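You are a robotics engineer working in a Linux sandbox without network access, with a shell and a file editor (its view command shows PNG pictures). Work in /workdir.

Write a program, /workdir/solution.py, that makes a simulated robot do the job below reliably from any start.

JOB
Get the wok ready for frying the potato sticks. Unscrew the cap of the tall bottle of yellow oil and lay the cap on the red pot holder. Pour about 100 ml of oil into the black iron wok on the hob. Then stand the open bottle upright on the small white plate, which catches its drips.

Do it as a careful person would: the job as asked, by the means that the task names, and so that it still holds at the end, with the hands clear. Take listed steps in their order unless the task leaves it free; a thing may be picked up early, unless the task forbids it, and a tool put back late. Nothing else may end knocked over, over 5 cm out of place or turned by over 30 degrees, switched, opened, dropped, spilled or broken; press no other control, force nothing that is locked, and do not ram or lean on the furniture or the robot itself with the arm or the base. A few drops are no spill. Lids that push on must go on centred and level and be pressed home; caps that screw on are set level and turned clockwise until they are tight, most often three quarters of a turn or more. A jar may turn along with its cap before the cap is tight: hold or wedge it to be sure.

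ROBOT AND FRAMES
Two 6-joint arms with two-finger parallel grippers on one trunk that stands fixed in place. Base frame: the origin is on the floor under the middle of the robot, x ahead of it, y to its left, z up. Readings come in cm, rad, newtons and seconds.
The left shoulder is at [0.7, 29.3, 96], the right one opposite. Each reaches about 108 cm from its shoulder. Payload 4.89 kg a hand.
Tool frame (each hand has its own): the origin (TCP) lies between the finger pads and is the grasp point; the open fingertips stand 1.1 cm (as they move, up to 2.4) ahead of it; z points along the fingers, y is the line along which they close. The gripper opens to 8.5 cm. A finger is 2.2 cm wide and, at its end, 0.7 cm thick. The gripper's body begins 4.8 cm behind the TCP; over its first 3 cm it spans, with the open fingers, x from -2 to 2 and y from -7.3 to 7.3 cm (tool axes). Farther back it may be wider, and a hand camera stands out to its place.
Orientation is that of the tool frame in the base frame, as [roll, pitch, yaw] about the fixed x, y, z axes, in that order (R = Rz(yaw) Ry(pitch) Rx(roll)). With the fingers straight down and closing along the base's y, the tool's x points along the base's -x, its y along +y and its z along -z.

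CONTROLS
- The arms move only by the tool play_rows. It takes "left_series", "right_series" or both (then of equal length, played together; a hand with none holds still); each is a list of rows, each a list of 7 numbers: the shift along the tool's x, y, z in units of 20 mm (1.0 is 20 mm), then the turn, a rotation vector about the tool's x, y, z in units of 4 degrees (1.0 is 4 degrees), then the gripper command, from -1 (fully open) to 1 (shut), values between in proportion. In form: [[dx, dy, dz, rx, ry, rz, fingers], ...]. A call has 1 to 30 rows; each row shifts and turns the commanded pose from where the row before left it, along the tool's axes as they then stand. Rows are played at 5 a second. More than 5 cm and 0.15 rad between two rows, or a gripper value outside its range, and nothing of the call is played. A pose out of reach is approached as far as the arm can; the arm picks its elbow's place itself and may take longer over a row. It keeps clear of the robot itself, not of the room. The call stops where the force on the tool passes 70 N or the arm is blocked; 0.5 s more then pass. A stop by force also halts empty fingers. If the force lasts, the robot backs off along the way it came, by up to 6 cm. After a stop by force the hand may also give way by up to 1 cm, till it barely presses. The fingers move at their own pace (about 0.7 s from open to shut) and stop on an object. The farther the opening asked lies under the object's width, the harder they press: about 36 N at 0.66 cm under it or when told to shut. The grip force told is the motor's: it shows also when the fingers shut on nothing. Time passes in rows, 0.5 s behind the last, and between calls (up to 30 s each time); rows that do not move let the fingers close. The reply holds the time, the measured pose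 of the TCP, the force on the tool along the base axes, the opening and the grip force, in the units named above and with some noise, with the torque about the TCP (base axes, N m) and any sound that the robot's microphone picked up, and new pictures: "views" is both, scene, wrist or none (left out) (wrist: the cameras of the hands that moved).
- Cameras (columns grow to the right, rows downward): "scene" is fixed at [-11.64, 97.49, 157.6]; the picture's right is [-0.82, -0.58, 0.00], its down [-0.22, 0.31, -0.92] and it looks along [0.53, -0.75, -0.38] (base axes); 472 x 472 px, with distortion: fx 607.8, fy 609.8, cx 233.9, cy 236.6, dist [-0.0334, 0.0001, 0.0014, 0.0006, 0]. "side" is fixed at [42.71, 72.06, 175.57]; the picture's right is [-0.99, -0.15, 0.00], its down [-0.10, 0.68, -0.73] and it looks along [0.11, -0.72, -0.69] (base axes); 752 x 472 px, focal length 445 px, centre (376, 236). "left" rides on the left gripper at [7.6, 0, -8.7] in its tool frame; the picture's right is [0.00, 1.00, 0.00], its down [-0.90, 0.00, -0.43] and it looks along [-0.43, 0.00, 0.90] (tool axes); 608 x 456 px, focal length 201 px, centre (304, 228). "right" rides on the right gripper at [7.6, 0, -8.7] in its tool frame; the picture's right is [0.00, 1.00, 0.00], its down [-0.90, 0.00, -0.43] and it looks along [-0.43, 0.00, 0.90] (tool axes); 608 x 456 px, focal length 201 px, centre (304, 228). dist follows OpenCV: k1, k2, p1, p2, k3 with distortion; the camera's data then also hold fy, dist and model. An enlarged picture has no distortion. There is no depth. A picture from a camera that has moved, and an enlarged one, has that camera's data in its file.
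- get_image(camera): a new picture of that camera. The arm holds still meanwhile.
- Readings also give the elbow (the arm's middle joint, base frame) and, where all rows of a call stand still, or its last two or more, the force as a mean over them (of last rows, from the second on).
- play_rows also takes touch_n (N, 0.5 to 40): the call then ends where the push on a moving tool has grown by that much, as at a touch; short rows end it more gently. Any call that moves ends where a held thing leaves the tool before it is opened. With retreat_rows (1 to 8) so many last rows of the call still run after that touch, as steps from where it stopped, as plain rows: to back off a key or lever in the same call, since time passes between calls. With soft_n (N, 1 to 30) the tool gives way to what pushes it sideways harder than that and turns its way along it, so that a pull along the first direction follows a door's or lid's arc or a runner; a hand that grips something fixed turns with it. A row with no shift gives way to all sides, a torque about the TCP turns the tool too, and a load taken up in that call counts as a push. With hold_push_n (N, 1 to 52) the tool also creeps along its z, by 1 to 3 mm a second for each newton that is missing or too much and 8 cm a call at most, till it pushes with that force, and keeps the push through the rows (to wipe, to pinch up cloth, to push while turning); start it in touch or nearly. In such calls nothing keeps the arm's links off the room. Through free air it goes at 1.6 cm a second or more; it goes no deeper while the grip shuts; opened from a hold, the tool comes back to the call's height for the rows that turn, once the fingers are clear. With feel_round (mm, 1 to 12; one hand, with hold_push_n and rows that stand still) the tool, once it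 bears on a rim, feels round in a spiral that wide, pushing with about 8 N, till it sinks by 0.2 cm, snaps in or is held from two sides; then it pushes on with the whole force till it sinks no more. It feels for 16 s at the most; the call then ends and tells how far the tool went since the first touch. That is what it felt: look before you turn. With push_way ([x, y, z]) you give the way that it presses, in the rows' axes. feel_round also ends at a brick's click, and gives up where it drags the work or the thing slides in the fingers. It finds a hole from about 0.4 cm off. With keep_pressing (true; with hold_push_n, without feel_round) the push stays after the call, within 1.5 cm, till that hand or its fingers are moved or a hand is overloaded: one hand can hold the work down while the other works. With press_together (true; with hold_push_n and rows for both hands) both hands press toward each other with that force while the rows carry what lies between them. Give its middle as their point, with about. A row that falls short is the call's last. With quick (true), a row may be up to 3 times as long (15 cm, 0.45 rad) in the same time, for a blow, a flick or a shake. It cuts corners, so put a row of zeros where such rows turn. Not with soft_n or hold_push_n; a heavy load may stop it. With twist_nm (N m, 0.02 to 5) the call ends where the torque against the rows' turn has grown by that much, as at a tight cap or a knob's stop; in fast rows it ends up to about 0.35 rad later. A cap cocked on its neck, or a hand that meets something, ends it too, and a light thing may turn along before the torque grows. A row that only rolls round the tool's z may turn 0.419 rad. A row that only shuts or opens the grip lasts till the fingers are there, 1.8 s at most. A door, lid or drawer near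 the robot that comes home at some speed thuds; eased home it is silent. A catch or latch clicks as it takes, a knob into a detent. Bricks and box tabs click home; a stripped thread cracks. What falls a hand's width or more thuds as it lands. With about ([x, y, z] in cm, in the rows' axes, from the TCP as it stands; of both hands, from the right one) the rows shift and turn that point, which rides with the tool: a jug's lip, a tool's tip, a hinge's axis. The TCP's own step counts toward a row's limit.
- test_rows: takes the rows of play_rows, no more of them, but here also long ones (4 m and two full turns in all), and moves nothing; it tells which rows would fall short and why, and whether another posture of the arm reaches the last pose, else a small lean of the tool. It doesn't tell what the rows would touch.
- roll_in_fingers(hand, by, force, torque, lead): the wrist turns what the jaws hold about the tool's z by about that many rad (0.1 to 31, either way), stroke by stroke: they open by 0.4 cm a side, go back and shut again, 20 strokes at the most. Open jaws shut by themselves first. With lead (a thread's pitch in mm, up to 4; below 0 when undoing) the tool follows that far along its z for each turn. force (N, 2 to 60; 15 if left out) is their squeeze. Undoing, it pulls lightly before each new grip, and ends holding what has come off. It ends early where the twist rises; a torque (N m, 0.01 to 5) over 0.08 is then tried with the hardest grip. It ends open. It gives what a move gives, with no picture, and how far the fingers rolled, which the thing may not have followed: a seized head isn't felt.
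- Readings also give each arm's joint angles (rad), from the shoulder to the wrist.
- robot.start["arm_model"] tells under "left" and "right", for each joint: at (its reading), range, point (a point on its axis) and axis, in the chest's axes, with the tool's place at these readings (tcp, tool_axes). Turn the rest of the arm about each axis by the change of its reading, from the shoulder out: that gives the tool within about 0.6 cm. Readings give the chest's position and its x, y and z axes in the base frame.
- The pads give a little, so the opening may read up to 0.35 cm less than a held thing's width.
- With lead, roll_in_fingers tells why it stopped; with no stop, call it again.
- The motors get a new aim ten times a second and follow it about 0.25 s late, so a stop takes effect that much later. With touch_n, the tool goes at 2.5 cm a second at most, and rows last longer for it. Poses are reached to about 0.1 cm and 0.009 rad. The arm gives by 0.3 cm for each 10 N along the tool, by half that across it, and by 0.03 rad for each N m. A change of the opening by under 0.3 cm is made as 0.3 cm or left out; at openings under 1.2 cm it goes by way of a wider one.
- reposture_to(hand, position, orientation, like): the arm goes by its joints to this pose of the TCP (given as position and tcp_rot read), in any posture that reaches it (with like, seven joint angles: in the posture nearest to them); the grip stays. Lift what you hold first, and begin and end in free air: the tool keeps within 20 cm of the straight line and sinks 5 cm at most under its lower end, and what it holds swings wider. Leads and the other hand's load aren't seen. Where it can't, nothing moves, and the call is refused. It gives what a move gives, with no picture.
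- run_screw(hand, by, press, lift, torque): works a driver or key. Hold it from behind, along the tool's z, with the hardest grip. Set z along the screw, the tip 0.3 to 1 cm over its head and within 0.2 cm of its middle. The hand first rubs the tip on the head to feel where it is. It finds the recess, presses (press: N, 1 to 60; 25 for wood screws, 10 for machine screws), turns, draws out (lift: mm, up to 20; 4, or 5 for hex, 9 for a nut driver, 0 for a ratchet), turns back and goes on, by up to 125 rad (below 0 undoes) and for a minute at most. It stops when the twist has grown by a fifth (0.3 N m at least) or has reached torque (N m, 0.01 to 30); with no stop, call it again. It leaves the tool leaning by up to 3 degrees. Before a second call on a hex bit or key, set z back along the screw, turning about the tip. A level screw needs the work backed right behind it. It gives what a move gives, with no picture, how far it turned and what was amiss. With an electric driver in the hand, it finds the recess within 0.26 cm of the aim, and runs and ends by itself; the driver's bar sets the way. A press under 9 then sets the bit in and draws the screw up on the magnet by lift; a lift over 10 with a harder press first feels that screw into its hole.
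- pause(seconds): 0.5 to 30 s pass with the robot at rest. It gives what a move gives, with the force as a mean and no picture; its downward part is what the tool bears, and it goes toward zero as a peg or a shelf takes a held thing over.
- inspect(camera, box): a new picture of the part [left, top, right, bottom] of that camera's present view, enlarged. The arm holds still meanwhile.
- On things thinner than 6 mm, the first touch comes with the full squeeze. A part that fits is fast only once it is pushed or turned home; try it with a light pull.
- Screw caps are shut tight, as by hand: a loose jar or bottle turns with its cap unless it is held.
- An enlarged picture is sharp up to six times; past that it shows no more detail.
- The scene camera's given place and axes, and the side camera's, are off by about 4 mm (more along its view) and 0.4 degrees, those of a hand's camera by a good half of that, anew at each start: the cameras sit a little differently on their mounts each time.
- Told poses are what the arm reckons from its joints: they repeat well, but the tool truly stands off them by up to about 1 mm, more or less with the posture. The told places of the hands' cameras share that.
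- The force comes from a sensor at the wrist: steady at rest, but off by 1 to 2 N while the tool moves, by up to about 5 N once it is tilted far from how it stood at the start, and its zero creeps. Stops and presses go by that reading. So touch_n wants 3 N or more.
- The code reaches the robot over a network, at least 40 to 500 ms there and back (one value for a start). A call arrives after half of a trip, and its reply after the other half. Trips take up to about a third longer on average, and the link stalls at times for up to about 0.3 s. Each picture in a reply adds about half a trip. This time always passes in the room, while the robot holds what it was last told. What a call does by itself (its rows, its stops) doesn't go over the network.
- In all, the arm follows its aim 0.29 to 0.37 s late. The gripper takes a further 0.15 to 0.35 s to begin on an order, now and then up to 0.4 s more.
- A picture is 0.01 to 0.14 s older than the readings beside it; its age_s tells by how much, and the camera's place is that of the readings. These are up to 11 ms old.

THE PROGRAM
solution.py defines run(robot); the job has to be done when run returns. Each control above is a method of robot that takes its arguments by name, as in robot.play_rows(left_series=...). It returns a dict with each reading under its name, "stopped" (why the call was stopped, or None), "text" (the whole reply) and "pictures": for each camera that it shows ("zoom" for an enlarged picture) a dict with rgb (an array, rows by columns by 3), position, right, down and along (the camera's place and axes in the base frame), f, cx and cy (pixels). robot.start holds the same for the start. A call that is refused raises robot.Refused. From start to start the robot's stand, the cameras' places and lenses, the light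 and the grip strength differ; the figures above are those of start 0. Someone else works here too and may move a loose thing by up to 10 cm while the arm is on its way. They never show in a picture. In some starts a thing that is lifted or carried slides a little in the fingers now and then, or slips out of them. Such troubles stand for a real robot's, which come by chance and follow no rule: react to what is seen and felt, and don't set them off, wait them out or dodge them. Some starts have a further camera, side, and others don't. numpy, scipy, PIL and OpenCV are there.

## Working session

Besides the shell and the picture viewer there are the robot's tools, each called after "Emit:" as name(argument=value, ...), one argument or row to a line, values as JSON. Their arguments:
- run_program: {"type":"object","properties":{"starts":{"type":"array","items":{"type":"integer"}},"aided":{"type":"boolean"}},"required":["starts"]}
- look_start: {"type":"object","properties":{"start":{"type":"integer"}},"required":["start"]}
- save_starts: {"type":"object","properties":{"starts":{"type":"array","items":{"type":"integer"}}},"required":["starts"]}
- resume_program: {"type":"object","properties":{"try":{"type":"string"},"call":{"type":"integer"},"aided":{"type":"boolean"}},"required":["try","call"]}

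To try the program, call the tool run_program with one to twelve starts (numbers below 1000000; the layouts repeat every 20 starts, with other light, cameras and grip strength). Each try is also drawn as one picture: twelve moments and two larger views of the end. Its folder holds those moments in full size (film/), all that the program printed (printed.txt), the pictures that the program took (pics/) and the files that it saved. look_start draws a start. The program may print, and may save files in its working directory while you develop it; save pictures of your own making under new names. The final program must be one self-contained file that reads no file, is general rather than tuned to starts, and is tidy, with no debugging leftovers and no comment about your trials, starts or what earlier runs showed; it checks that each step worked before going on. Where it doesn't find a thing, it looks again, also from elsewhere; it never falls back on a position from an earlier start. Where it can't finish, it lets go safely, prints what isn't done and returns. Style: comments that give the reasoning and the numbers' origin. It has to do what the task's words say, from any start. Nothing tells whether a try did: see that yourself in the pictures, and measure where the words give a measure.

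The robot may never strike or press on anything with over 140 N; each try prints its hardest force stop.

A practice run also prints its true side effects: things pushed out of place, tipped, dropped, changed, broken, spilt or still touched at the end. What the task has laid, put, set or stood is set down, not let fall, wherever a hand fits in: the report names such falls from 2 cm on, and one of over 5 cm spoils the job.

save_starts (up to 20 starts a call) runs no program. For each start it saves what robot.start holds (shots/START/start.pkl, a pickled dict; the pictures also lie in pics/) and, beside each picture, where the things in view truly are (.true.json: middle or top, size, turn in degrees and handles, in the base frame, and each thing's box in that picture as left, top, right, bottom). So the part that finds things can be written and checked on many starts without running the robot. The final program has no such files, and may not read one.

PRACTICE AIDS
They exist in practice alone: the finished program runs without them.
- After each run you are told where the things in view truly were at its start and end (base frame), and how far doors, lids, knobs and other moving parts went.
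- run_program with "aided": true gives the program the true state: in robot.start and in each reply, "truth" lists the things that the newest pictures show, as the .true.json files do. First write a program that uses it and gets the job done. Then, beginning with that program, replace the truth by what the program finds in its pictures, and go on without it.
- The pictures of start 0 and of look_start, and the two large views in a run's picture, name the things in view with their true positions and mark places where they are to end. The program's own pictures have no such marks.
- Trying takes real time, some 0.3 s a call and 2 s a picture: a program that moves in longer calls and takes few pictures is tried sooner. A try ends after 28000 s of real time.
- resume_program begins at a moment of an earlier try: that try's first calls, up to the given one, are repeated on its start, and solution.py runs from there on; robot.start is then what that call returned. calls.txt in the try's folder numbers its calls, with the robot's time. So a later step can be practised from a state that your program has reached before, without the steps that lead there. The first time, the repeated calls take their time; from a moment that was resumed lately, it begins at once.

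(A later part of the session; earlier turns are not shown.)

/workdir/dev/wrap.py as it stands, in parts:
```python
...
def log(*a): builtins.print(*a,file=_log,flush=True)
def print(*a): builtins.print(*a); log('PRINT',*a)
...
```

View /workdir/dev/v.png

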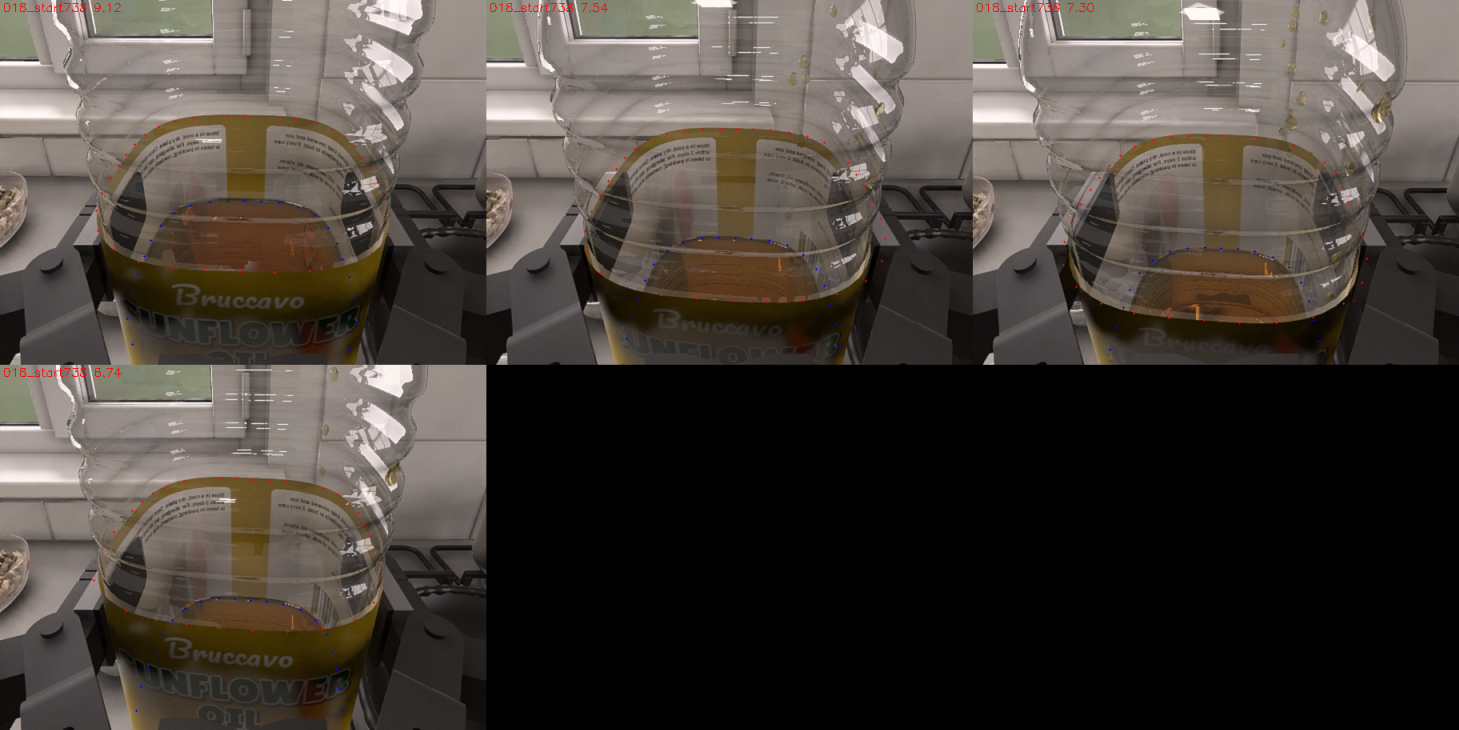

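```bash
cd /workdir; cat > dev/t18.py <<'EOF'
import glob,re,numpy as np,sys
np.set_printoptions(precision=2,suppress=True,linewidth=220,sign=' ',floatmode='fixed')
for d in sorted(sum((glob.glob('/workdir/runs/%s_*'%a) for a in sys.argv[1:]),[])):
    L=open(d+'/log.txt').read().splitlines(); ref=None; opened=True; out=[]; last=None; prev=''
    for l in L:
        m=re.search(r'play_rows left .* w (\S+)',l)
        if m:
            if float(m.group(1))>8.2: opened=True; shut=False
            else: shut=True
        if l.startswith('INHAND'):
            last=np.array(re.findall(r'\[([^\]]*)\]',l)[0].split(),float)
            if opened and shut: ref=last; opened=False
        if l.startswith('OIL_LEVEL') and not prev.startswith('OIL_LEVEL'):
            e=last-ref; out.append('(%5.2f %5.2f|%.2f)'%(e[0],e[2],np.linalg.norm(e)))
        prev=l
    print(d.split('/')[-1][1:].replace('_start','/').ljust(8),*out)
EOF
python3 dev/t18.py 017 018
```

```text
17/20    (-0.27 -0.05|0.27) (-0.30 -0.09|0.33)
17/21    (-0.07  0.07|0.13) (-0.02  0.06|0.11)
17/22    (-0.48 -0.04|0.48) (-0.49 -0.06|0.51) (-0.43 -0.03|0.43)
17/23    (-0.09  0.08|0.12) (-0.03  0.15|0.18) (-0.01  0.06|0.14)
17/24    (-0.05  0.05|0.09) (-0.11 -0.15|0.20)
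17/25    (-0.06  0.10|0.12) (-0.03  0.12|0.13) (-0.04  0.06|0.08)
17/26    (-0.09  0.10|0.15) (-0.05  0.07|0.10)
17/27    (-0.05  0.11|0.15) (-0.11  0.20|0.23)
17/28    (-0.44 -0.04|0.46) (-0.40 -0.02|0.42)
17/29    (-0.04  0.07|0.10) (-0.07  0.15|0.17)
17/30    (-0.09  0.19|0.22) (-0.07  0.09|0.14)
17/31    (-0.01 -0.05|0.12) (-0.21 -0.32|0.38)
18/1041  ( 0.00 -0.05|0.08) (-0.04  0.05|0.09) (-0.03  0.02|0.05)
18/1142  (-0.03  0.08|0.09) ( 0.00  0.02|0.08)
18/1243  (-0.20  0.06|0.23) (-0.16  0.00|0.21)
18/132   (-0.09  0.12|0.15) (-0.03  0.06|0.07) (-0.08  0.02|0.11)
18/233   ( 0.01  0.10|0.11) (-0.03  0.06|0.08)
18/334   (-0.10  0.11|0.15) (-0.03  0.03|0.07) (-0.11  0.16|0.19)
18/435   (-0.01 -0.01|0.04) ( 0.03 -0.02|0.13)
18/536   (-0.09  0.13|0.16) (-0.10 -0.01|0.13)
18/637   (-0.53 -0.33|0.66) (-0.77 -0.39|0.87) (-0.81 -0.29|0.86)
18/738   (-0.08  0.12|0.15) (-0.46 -0.32|0.60) (-0.78 -0.47|0.91) (-0.05  0.08|0.10)
18/839   (-0.07  0.06|0.14) (-0.66 -0.59|0.96) (-0.81 -0.77|1.20)
18/940   (-0.10  0.05|0.14) (-0.05 -0.02|0.11)
```

```bash
cd /workdir && ls && ls dev && cat dev/build.sh && wc -l dev/p_*.py && cat dev/p_head.py dev/p_const.py
```

```text
__pycache__
dev
pics
runs
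shots
solution.py
start0
build.sh
cat.py
e1.py
e2.py
e3.py
e4.py
e5.py
e6.py
flow.py
geo.py
inj1.py
inj2.py
kin.py
lib0.py
list.py
m1.png
m2.png
m3.png
mont.py
p_arm.py
p_const.py
p_head.py
p_job.py
p_see.py
pics.py
quiet.py
rep.py
snaps.py
sum0.sh
t1.py
t10.py
t11.py
t12.py
t13.py
t14.py
t15.py
t15b.py
t16.py
t17.py
t18.py
t2.py
t3.py
t4.py
t5.py
t6.py
t7.py
t8.py
t9.py
v.png
wrap.py
x1.py
x2.py
#!/bin/bash
# usage: build.sh [extra files]
cd /workdir/dev; cat p_head.py p_const.py p_see.py p_arm.py p_job.py "$@" > ../solution.py; python3 -m py_compile ../solution.py && wc -l ../solution.py
  128 dev/p_arm.py
   39 dev/p_const.py
   26 dev/p_head.py
  483 dev/p_job.py
  368 dev/p_see.py
 1044 total
"""Open the oil bottle, pour 100 ml into the wok and stand the bottle on the plate.

The left hand holds the bottle across its flat sides from first to last. The right hand
unscrews the cap from above, lays it on the pot holder and otherwise serves as a second eye.
Lengths are in cm, angles in degrees and places in the base frame, unless said otherwise.
"""
import itertools

import cv2
import numpy as np
from scipy import ndimage
from scipy.spatial.transform import Rotation

# Sizes of the things, measured in enlarged pictures. Heights count from each thing's foot.
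BOTTLE_HALF = 4.04        # half the width across the flats
BOTTLE_SQUARENESS = 3.05  # the section is a superellipse with this exponent
LABEL_LOW, LABEL_TOP = 5.6, 13.55
MOUTH_HEIGHT = 27.3
CAP_HEIGHT = 26.7         # the middle of the cap while it is screwed on
CAP_RADIUS, CAP_TALL = 1.85, 1.8
HOLDER_THICK = 1.2
PLATE_RADIUS, PLATE_RIM, PLATE_WELL = 8.9, 1.9, 0.7
WOK_RADIUS = 11.4         # inside the rolled rim
WOK_RIM, WOK_HANDLES = 13.5, 15.2   # above the counter, as the wok stands on the hob

UP = np.array([0.0, 0.0, 1.0])
WORK_MIDDLE, WORK_HALF = np.array([70.0, 0.0]), 55.0   # the square that the arms can reach

# What counts as seen: each bound lies at half or less of what the thing itself scores.
GREEN, RED, AMBER = 0.04, 0.2, 0.025
LABEL_SEEN, HELD_SEEN = 0.02, 0.035
PLATE_SEEN, LADEN_PLATE_SEEN, WOK_SEEN = 0.35, 0.1, 0.45
RING = 48   # points on a circle that is looked for

# Places to look from, as (ahead, to either side, height, yaw). All are above the bottle's top.
LOOKOUTS = [(42, 20, 128, 0), (50, 30, 132, 0), (42, 20, 128, 35), (42, 20, 128, -35)]
ASIDE = np.array([45.0, -48.0, 125.0])   # the right hand keeps clear of the pouring arm here
# With the wrist turned over like this, the left camera rides on top of the level hand.
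WRIST_OVER = [0.6, -0.2, 0.0, 1.75, -0.7, -2.1, 0.0]
# From the arm model: where the right hand can stand upright over the cap with its elbow bent.
RIGHT_REACH_FROM, RIGHT_REACH = np.array([6.0, -42.0]), 70.5

OPEN, SHUT = -1.0, 1.0
# The bottle is held on its label, near its centre of mass when it lies level. From there
# the hand's camera looks over the label's edge down onto the oil.
GRIP_HEIGHT = 11.5
GAUGE_BOX = [174, 150, 434, 375]   # the part of that camera's view that shows label and oil
BOTTLE_GRIPS = [(7.0, 8.1)]        # the opening on the flats, less what pads and bottle give
CAP_GRIPS = [(3.3, 3.9), (1.4, 2.1)]   # across the cap, or on its faces if it lies on its side
SLIDE_LIMIT = 1.2                  # beyond this the fingers cover the label's edge
# At the cap's width the fingertips reach 2.2 ahead of the TCP. With the TCP this far over
# the cap's middle they end 0.5 above its skirt, clear of the ring that stays on the neck.
CAP_GRIP_ABOVE = 1.8
OVER_BOTTLE = MOUTH_HEIGHT + 5.5   # a held cap passes over the bottle with the TCP this high

DOSE, DOSE_SLACK = 100.0, 8.0   # ml
NEWTON_PER_ML = 0.009           # oil weighs 0.92 g a ml
ML_PER_CM = 50.5                # from the bottle's weight at different levels
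# The bottle's pouring law, from levels before and after pours. Lying level it keeps what
# stands KEPT_LEVEL high upright, and ML_PER_DEGREE less for each degree beyond that.
KEPT_LEVEL, ML_PER_DEGREE = 7.4, 45.4
# An excess of v ml over what it keeps runs out at v * v / SLUGGISHNESS ml a second, for as
# long as the tilt is held and for FLOW_IN_MOTION s more, while it tips and comes back.
SLUGGISHNESS, FLOW_IN_MOTION = 940.0, 1.5
POUR_SECONDS = 12.0             # slow enough that half a second is about 1 ml at the end
```

```bash
cd /workdir && cat dev/p_see.py
```

```text
# ------------------------------------------------------------------------------ seeing

class View:
    """One picture with its camera, and colour measures that do not depend on the light."""

    def __init__(self, picture, fingers_from=None):
        self.camera = picture
        self.position = np.array(picture["position"], float)
        self.axes = np.array([picture[k] for k in ("right", "down", "along")], float)
        self.focal = np.array([picture["f"], picture.get("fy", picture["f"])])
        self.centre = np.array([picture["cx"], picture["cy"]]) - 0.5   # counted in array indices
        rgb = picture["rgb"].astype(np.float32)
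        self.size = np.array(rgb.shape[1::-1])
        self.fingers_from = fingers_from or self.size[1]
        # Most of the kitchen is grey or white, so the median tint is the camera's cast.
        grey = rgb.mean(axis=2)
        lit = (grey > 60) & (rgb.max(axis=2) < 250)
        if lit.any():
            rgb /= np.median(rgb[lit] / grey[lit, None], axis=0)
        r, g, b = cv2.split(rgb)
        total = r + g + b + 30   # the 30 keeps the grain of dark pixels from counting as colour
        self.maps = {
            "yellow": (np.minimum(r, g) - b) / total,
            "amber": (r - g - 0.3 * (g - b)) / total,   # the label's yellow comes to zero
            "green": (g - np.maximum(r, b)) / total,
            "red": (r - np.maximum(g, b)) / total,
            "light": np.log((grey + 10) / (np.percentile(grey, 80) + 10)).astype(np.float32),
        }

    def project(self, points):
        local = (np.asarray(points, float) - self.position) @ self.axes.T
        xy = local[..., :2] / np.maximum(local[..., 2:], 1e-3)
        if "dist" in self.camera:   # only k1 amounts to a pixel; the bound stops it folding over
            r2 = np.minimum((xy ** 2).sum(axis=-1, keepdims=True), 2.0)
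            xy = xy * (1 + self.camera["dist"][0] * r2)
        return self.centre + self.focal * xy

    def ray(self, pixel):
        xy = (np.asarray(pixel, float) - self.centre) / self.focal
        if "dist" in self.camera:
            xy = xy / (1 + self.camera["dist"][0] * (xy @ xy))
        return unit(np.append(xy, 1.0) @ self.axes)

    def on_plane(self, pixel, z):
        ray = self.ray(pixel)
        return self.position + ray * (z - self.position[2]) / ray[2]

    def box_round(self, point, half):
        """The part of the picture that shows half cm to every side of a point."""
        pixels = half * self.focal[0] / ((point - self.position) @ self.axes[2])
        corners = np.clip(self.project(point) + [[-pixels], [pixels]], 0, self.size)
        return [int(c) for c in corners.ravel()]

    def sample(self, name, points, clear_of_fingers=False):
        """A colour measure at these places in the room; NaN where they are out of view."""
        uv = self.project(points)
        values = ndimage.map_coordinates(self.maps[name], [uv[..., 1], uv[..., 0]],
                                         order=1, cval=np.nan)
        if clear_of_fingers:
            values[uv[..., 1] > self.fingers_from] = np.nan
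        return values

    def green_patches(self):
        """(middle pixel, area) of the larger green patches, the largest first.

        Each counts with its convex hull, as a cap lying upside down is green only at its rim.
        """
        mask = (cv2.GaussianBlur(self.maps["green"], (0, 0), 0.8) > GREEN).astype(np.uint8)
        outlines, _ = cv2.findContours(mask, cv2.RETR_EXTERNAL, cv2.CHAIN_APPROX_SIMPLE)
        hulls = sorted((cv2.moments(cv2.convexHull(outline)) for outline in outlines),
                       key=lambda hull: -hull["m00"])
        return [(np.array([hull["m10"], hull["m01"]]) / hull["m00"], hull["m00"])
                for hull in hulls[:12] if hull["m00"] > 8]


def unit(vector):
    return vector / np.linalg.norm(vector)


def apart(a, b):
    """The distance between two places as seen from above."""
    return float(np.hypot(a[0] - b[0], a[1] - b[1]))


def climb(score, start, steps, halvings=5):
    """Pattern search for the maximum of score, which rates many parameter rows at once."""
    best, steps = np.array(start, float), np.array(steps, float)
    moves = np.array(list(itertools.product(*[(0, -1, 1) if s else (0,) for s in steps])))
    for _ in range(halvings):
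        for _ in range(25):
            tried = best + moves * steps
            values = score(tried)
            best = tried[values.argmax()]
            if values.argmax() == 0:
                break
        steps /= 2
    return best, float(values.max())


def grid(middle, half, step):
    """Points [x, y] of a square grid, as an array of rows by columns by 2."""
    line = np.arange(-half, half + step / 2, step)
    return np.stack(np.meshgrid(line, line, indexing="ij"), axis=-1) + np.asarray(middle)[:2]


def circles(middles, radius, z):
    """Points on a level circle round each of the middles."""
    angle = np.linspace(0, 2 * np.pi, RING, endpoint=False)
    xy = middles[..., None, :2] + radius * np.stack([np.cos(angle), np.sin(angle)], axis=-1)
    return np.concatenate([xy, np.full_like(xy[..., :1], z)], axis=-1)


def bottle_outline(poses, half=BOTTLE_HALF, count=72):
    """The bottle's section at its foot for each pose [x, y, z, yaw], with outward normals."""
    angle = np.linspace(0, 2 * np.pi, count, endpoint=False)
    way = np.cos(angle) + 1j * np.sin(angle)
    n = BOTTLE_SQUARENESS
    edge = half * way / (abs(way.real) ** n + abs(way.imag) ** n) ** (1 / n)
    normal = np.sign(way.real) * abs(way.real) ** (n - 1) \
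        + 1j * np.sign(way.imag) * abs(way.imag) ** (n - 1)
    turn = np.exp(1j * np.radians(poses[:, 3:]))
    edge, normal = edge * turn, normal / abs(normal) * turn
    flat = np.zeros(edge.shape)
    return (poses[:, None, :3] + np.stack([edge.real, edge.imag, flat], axis=-1),
            np.stack([normal.real, normal.imag, flat], axis=-1))


def edge_contrast(view, name, edge, outward, pixels):
    """How much a colour drops across each point of an edge curve, going outward.

    The step is taken square to the curve as it appears in the picture, so that the
    parts of the curve that are seen end-on count as much as the others.
    """
    uv = view.project(edge)
    along = np.gradient(uv, axis=-2)
    across = along[..., ::-1] * [1, -1] / (np.linalg.norm(along, axis=-1, keepdims=True) + 1e-9)
    side = np.sign(((view.project(edge + 0.05 * outward) - uv) * across).sum(-1, keepdims=True))
    inside, outside = (
        ndimage.map_coordinates(view.maps[name], [p[..., 1], p[..., 0]], order=1, cval=np.nan)
        for p in (uv - side * across * pixels, uv + side * across * pixels))
    return np.nan_to_num(inside - outside)


def label_score(views, poses, reach, top_only=False):
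    """Yellow contrast along the label's outline, taken reach cm to either side of it.

    The top edge shows all round, through the clear plastic. The lower edge counts where it
    faces the camera, and the two flanks where the label turns out of sight.
    """
    foot, normal = bottle_outline(poses)
    total = 0.0
    for view in views:
        distance = np.linalg.norm(poses[:, :3].mean(axis=0) + LABEL_TOP * UP - view.position)
        pixels = max(1.0, reach * view.focal[0] / distance)
        parts = [edge_contrast(view, "yellow", foot + LABEL_TOP * UP, UP, pixels)]
        if not top_only:
            sight = view.position - foot
            facing = (normal * sight).sum(axis=-1) > 0
            parts.append(facing * edge_contrast(view, "yellow", foot + LABEL_LOW * UP, -UP, pixels))
            ahead = poses[:, None, :2] - view.position[:2]
            bearing = np.angle((sight[..., 0] + 1j * sight[..., 1])
                               / -(ahead[..., 0] + 1j * ahead[..., 1]))
            heights = np.linspace(LABEL_LOW + 0.5, LABEL_TOP - 0.5, 24)[:, None] * UP
            for flank in (bearing.argmin(axis=1), bearing.argmax(axis=1)):
                pick = np.arange(len(poses)), flank, None
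                parts.append(edge_contrast(view, "yellow", foot[pick] + heights, normal[pick], pixels))
        total = total + np.concatenate(parts, axis=1).mean(axis=1)
    return total / len(views)


def fit_bottle(views, pose):
    """Refine the place of a standing bottle's pose [x, y, z of the foot, yaw], with a score."""
    pose, score = climb(lambda p: label_score(views, p, 0.6), pose, [0.8, 0.8, 0.6, 0], 2)
    pose, _ = climb(lambda p: label_score(views, p, 0.15), pose, [0.2, 0.2, 0.2, 0])
    return pose, score


def bottle_yaw(view, pose):
    """How the bottle is turned, from an enlarged view down on the label's squarish top edge."""
    poses = np.array([[*xy, pose[2], yaw] for xy in grid(pose, 2.4, 0.3).reshape(-1, 2)
                      for yaw in np.arange(-45, 45, 7.5)])
    rough = poses[label_score([view], poses, 0.2, top_only=True).argmax()]
    pose, _ = climb(lambda p: label_score([view], p, 0.15, top_only=True), rough, [0.15, 0.15, 0, 3])
    return (pose[3] + 60) % 90 - 60   # any flats will do, and from the left the arm comes easiest


def crossing(view_a, pixel_a, view_b, pixel_b):
    """The point nearest to two lines of sight, and by how much they miss each other."""
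    a, b = view_a.ray(pixel_a), view_b.ray(pixel_b)
    (s, t), *_ = np.linalg.lstsq(np.stack([a, -b], axis=1), view_b.position - view_a.position,
                                 rcond=None)
    p, q = view_a.position + s * a, view_b.position + t * b
    return (p + q) / 2, np.linalg.norm(p - q) if min(s, t) > 5 else np.inf


def patch_radius(view, area, point):
    """The radius of a ball at that point that would cover so many pixels."""
    offset = point - view.position
    depth = offset @ view.axes[2]
    return np.sqrt(area / np.pi * abs(depth) / np.linalg.norm(offset)) * abs(depth) / view.focal[0]


def find_caps(views):
    """Places where two views agree on a green thing as large as the cap."""
    seen = [(view, view.green_patches()) for view in views]
    caps = []
    for (view_a, patches_a), (view_b, patches_b) in itertools.combinations(seen, 2):
        for (pixel_a, area_a), (pixel_b, area_b) in itertools.product(patches_a, patches_b):
            point, miss = crossing(view_a, pixel_a, view_b, pixel_b)
            if miss > 1.8:
                continue
            radii = patch_radius(view_a, area_a, point), patch_radius(view_b, area_b, point)
            if 1.0 < min(radii) and max(radii) < 2.7 \
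                    and all(np.linalg.norm(point - c) > 2 for c in caps):
                caps.append(point)
    return caps


def find_cap(view, z, near, within):
    """The place of a green thing of the cap's size whose middle is at height z, or None."""
    for pixel, area in view.green_patches():
        point = view.on_plane(pixel, z)
        if apart(point, near) < within and 1.2 < patch_radius(view, area, point) < 3.0:
            return point
    return None


def find_capped_bottle(views):
    """The pose of the bottle that has the yellow label under a green cap, or None."""
    fits = [fit_bottle(views[:2], [*(cap - CAP_HEIGHT * UP), 0.0]) for cap in find_caps(views)]
    pose, score = max(fits, key=lambda fit: fit[1], default=(None, 0))
    return pose if score > LABEL_SEEN else None


def find_bottle_near(views, pose, half):
    """The pose of the bottle, capped or not, standing within half cm of a former pose."""
    xy = grid(pose, half, 0.8).reshape(-1, 2)
    poses = np.column_stack([xy, np.tile(pose[2:], (len(xy), 1))])
    rough = poses[label_score(views, poses, 0.8).argmax()]
    pose, score = fit_bottle(views, rough)
    return pose if score > LABEL_SEEN else None


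def find_holder(views, counter):
    """The middle of the largest circle that fits on the red pot holder, or None."""
    z, step = counter + HOLDER_THICK, 0.4
    xy = grid(WORK_MIDDLE, WORK_HALF, step)
    points = np.concatenate([xy, np.full_like(xy[..., :1], z)], axis=-1)
    red = np.any([view.sample("red", points) > RED for view in views], axis=0)
    room = ndimage.distance_transform_edt(ndimage.binary_fill_holes(red)) * step
    if room.max() < 5:   # the holder is 18 cm square; no other red thing is a third of that
        return None
    middle = np.unravel_index(room.argmax(), room.shape)
    patches, _ = ndimage.label(room > room.max() - step)
    return points[patches == patches[middle]].mean(axis=0)


def search_disc(score, near, half):
    """The best place [x, y] for score, from the peaks on a 1 cm grid, with its rating."""
    xy = grid(near, half, 1.0)
    rough = score(xy.reshape(-1, 2)).reshape(xy.shape[:2])
    peaks = rough == ndimage.maximum_filter(rough, 5)
    starts = xy[peaks][np.argsort(-rough[peaks])[:6]]
    return max((climb(score, start, [0.5, 0.5], 3) for start in starts), key=lambda fit: fit[1])


def find_plate(views, counter, near=WORK_MIDDLE, half=WORK_HALF, least=PLATE_SEEN):
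    """The middle of the plate's well, or None.

    White on a near-white counter, the plate shows by the shadow under its rim: a ring of
    its radius that is brighter inside than outside, round an evenly bright disc.
    """
    def light(xy, radius):   # views by places by points of the ring
        ring = circles(xy, radius, counter + PLATE_RIM)
        return np.array([view.sample("light", ring, True) for view in views])

    def rim(xy, reach):
        return light(xy, PLATE_RADIUS - reach) - light(xy, PLATE_RADIUS + reach)

    def score(xy):
        inside = np.nan_to_num([light(xy, r) for r in (5.0, 6.5, 7.8)], nan=-9)
        usual = np.percentile(inside, 70, axis=(0, 3), keepdims=True)
        even = (abs(inside - usual) < 0.12).all(axis=0) & (usual[0] > -0.15)
        step = rim(xy, 0.6) - 0.035   # bare counter shades off by that much between things
        in_view = np.isfinite(step).sum(axis=(0, 2))
        return np.nansum(even * np.tanh(step / 0.05), axis=(0, 2)) / np.maximum(in_view, RING)

    xy, rating = search_disc(score, near, half)
    xy, _ = climb(lambda p: np.nansum(np.tanh(rim(p, 0.3) / 0.3), axis=(0, 2)), xy, [0.3, 0.3], 3)
    return np.append(xy, counter + PLATE_WELL) if rating > least else None


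def find_wok(view, counter, near=WORK_MIDDLE, half=WORK_HALF):
    """The middle of the wok's rim, or None.

    The hob is dark as well, but streaked by its grates. The wok is a smooth dark disc that
    ends sharply, best seen from low down, where its rim stands against the white wall.
    """
    def light(xy, radius):
        return view.sample("light", circles(xy, radius, counter + WOK_RIM), True)

    def score(xy):
        inside = np.array([light(xy, r) for r in (4.0, 5.5, 7.0, 8.5, 10.0)])
        dark = np.clip((-0.45 - inside) / 0.5, 0, 1).mean(axis=0)
        streaked = np.clip(abs(np.diff(inside, axis=0)) / 0.5, 0, 1).mean(axis=0)
        edge = np.tanh((light(xy, WOK_RADIUS + 0.8) - light(xy, WOK_RADIUS - 0.8)) / 0.3)
        return np.nan_to_num(dark * (edge + 0.3) - streaked).mean(axis=1)

    xy, rating = search_disc(score, near, half)
    return np.append(xy, counter + WOK_RIM) if rating > WOK_SEEN else None


def camera_side_error(view):
    """How far a hand's camera truly sits to the right of its told place.

    The fingers are mirror images of each other about the tool's middle plane, so the
    column about which their edges mirror tells where that plane is. Rows 265 to 305 show
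    the open fingertips, some 10.5 cm deep.
    """
    edges = cv2.Sobel(cv2.GaussianBlur(view.maps["light"], (0, 0), 1.0), cv2.CV_32F, 1, 0)
    edges = np.tanh(edges[265:305] / 0.5)
    shifts, reach = np.arange(-14, 14.1, 0.25), np.arange(65, 125)
    rows = np.arange(len(edges))[:, None] + 0 * reach

    def side(column):
        return ndimage.map_coordinates(edges, [rows, column + 0 * rows], order=1)

    match = [-(side(view.centre[0] + s + reach) * side(view.centre[0] + s - reach)).sum()
             for s in shifts]
    return -shifts[np.argmax(match)] * 10.5 / view.focal[0]


def fit_held_bottle(view, expected):
    """The pose of the upright bottle in the hand, from its label's top edge, and the score.

    Between the jaws it can have slid up or down, and a little along the fingers. Once the
    near edge has slid out of view the two look alike, so the second has a small price.
    """
    way = np.array([np.cos(np.radians(expected[3])), np.sin(np.radians(expected[3])), 0, 0])

    def score(reach):
        return lambda poses: (label_score([view], poses, reach, top_only=True)
                              - 0.015 * abs((poses - expected) @ way))

    slid = np.array([expected + ahead * way + [0, 0, up, 0]
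                     for ahead in np.arange(-1.5, 2.5, 0.3) for up in np.arange(-5, 1.6, 0.2)])
    pose = slid[score(0.25)(slid).argmax()]
    pose, rating = climb(score(0.2), pose, [0.2, 0.2, 0.2, 0], 2)
    pose, _ = climb(score(0.08), pose, [0.1, 0.1, 0.1, 2], 4)
    return pose, rating


def oil_level(view, pose):
    """The oil's height over the bottle's foot, or None where it is too low to be seen.

    Looking down through the clear shoulder, the camera sees the amber surface end at the
    far wall. The level is the height that has the most amber below it and the least above,
    which the glints of the ribs in front of it do not shift.
    """
    wall, normal = (a[0] for a in bottle_outline(pose[None], BOTTLE_HALF - 0.15, 240))
    away = unit((pose[:3] - view.position) * [1, 1, 0])
    wall = wall[normal @ away > 0.8]
    heights = np.arange(LABEL_LOW, 18.0, 0.02)   # lower down, the label's near side hides it
    amber = np.nan_to_num(view.sample("amber", wall + heights[:, None, None] * UP)).mean(axis=1)
    level = float(heights[np.cumsum(amber - AMBER).argmax()])
    return level if level > LABEL_LOW + 0.6 else None
```

```bash
cd /workdir && cat dev/p_arm.py
```

```text
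# ------------------------------------------------------------------------------ moving

class Mishap(Exception):
    """A step did not go as it should; it may be worth another try."""


def heading(way):
    return np.degrees(np.arctan2(way[1], way[0]))


def turned(axis, degrees):
    return Rotation.from_euler(axis, degrees, degrees=True).as_matrix()


def downward(yaw=0.0, lean=0.0):
    """Fingers down, or leaning ahead by lean. At yaw 0 the camera is on the robot's side."""
    return turned("z", yaw) @ turned("y", -lean) @ np.diag([-1.0, 1.0, -1.0])


def sideways(yaw=0.0, roll=0.0, dip=0.0):
    """Fingers level, or dipping by dip, with the camera on top; roll tips them to the right."""
    level = np.array([[0.0, 0.0, 1.0], [0.0, -1.0, 0.0], [1.0, 0.0, 0.0]])
    return turned("z", yaw) @ turned("y", dip) @ level @ turned("z", roll)


def easy_yaw(place):
    """The level left hand's yaw at that place: far left, yaw 0 folds the arm against the trunk."""
    return np.clip(place[1] - 10, 0, 25)


class Hand:
    """One arm with its gripper and camera. Both hands share the newest readings."""

    def __init__(self, robot, name, readings):
        self.robot, self.name, self.readings = robot, name, readings
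        self.fingers = OPEN
        self.side_error = None

    def reading(self, what):
        return np.array(self.readings[f"{self.name}_{what}"], float)

    @property
    def position(self):
        return self.reading("position")

    @property
    def rotation(self):
        return Rotation.from_euler("xyz", self.reading("tcp_rot")).as_matrix()

    def unwound(self, most):
        """The present rotation, rolled toward the middle of the wrist's range by most at most."""
        wound = np.degrees(self.reading("joint angles")[6])
        return self.rotation @ turned("z", -np.clip(wound, -most, most))

    def holds(self, grips):
        """Whether the fingers press on something of a width in one of these ranges."""
        return any(low < self.reading("grip_width") < high for low, high in grips) \
            and self.reading("gripper_force") > 10

    def call(self, control, **arguments):
        try:
            reply = getattr(self.robot, control)(**arguments)
        except self.robot.Refused as refusal:
            raise Mishap(f"{control} was refused: {refusal}") from refusal
        self.readings.update(reply)
        return reply

    def move(self, position=None, rotation=None, step=3.0, turn=7.0, touch=None, slack=1.5):
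        """Go to a pose in a straight line, by at most step cm and turn degrees a row.

        With touch (N) the move ends where the hand meets something, and returns True then.
        Otherwise the hand has to arrive within slack cm.
        """
        start, facing = self.position, self.rotation
        position = start if position is None else np.asarray(position, float)
        rotation = facing if rotation is None else rotation
        shift, spin = position - start, Rotation.from_matrix(facing.T @ rotation).as_rotvec()
        count = 1 + int(max(np.linalg.norm(shift) / step, np.degrees(np.linalg.norm(spin)) / turn))
        rows = []
        for i in range(count):   # a row counts in 2 cm and 4 degrees, along the axes it starts with
            axes = facing @ Rotation.from_rotvec(spin * i / count).as_matrix()
            row = np.append(axes.T @ shift / 2, np.degrees(spin) / 4) / count
            rows.append(row.tolist() + [self.fingers])
        for first in range(0, count, 30):
            stopped = self.call("play_rows", **{f"{self.name}_series": rows[first:first + 30]},
                                **({"touch_n": touch} if touch else {}))["stopped"]
            if stopped and touch and "as much as was asked" in stopped:
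                return True
            if stopped:
                raise Mishap(stopped)
        if np.linalg.norm(self.position - position) > slack:
            raise Mishap(f"the {self.name} arm does not reach {position.round()}")
        return False

    def feel_down(self, z):
        """Sink gently, down to z at the most; tells whether something was met."""
        return self.move([*self.position[:2], z], step=0.3, touch=3)

    def rise_to(self, z, step=3.0):
        if self.position[2] < z - 0.5:
            self.move([*self.position[:2], z], step=step)

    def set_fingers(self, command):
        self.fingers = command
        self.call("play_rows", **{f"{self.name}_series": [[0.0] * 6 + [command]] * 3})

    def weigh(self, seconds):
        """The mean downward force on the hand over that time, with the robot at rest."""
        self.call("pause", seconds=seconds)
        return -self.reading("mean force")[2]

    def look(self, box=None):
        """The camera's view, or an enlarged part. The first look is taken with open fingers."""
        if box:
            view = View(self.call("inspect", camera=self.name, box=box)["pictures"]["zoom"])
        else:   # the fingers reach up to row 250 of the whole picture
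            view = View(self.call("get_image", camera=self.name)["pictures"][self.name], 250)
        if self.side_error is None:
            self.side_error = camera_side_error(view)
        view.position += self.side_error * self.rotation[:, 1]
        return view

    def look_at(self, target, place):
        """Go to place and look toward target, which then shows clear of the fingers."""
        self.move(place, downward(heading(target - place), 40))
        return self.look()
```

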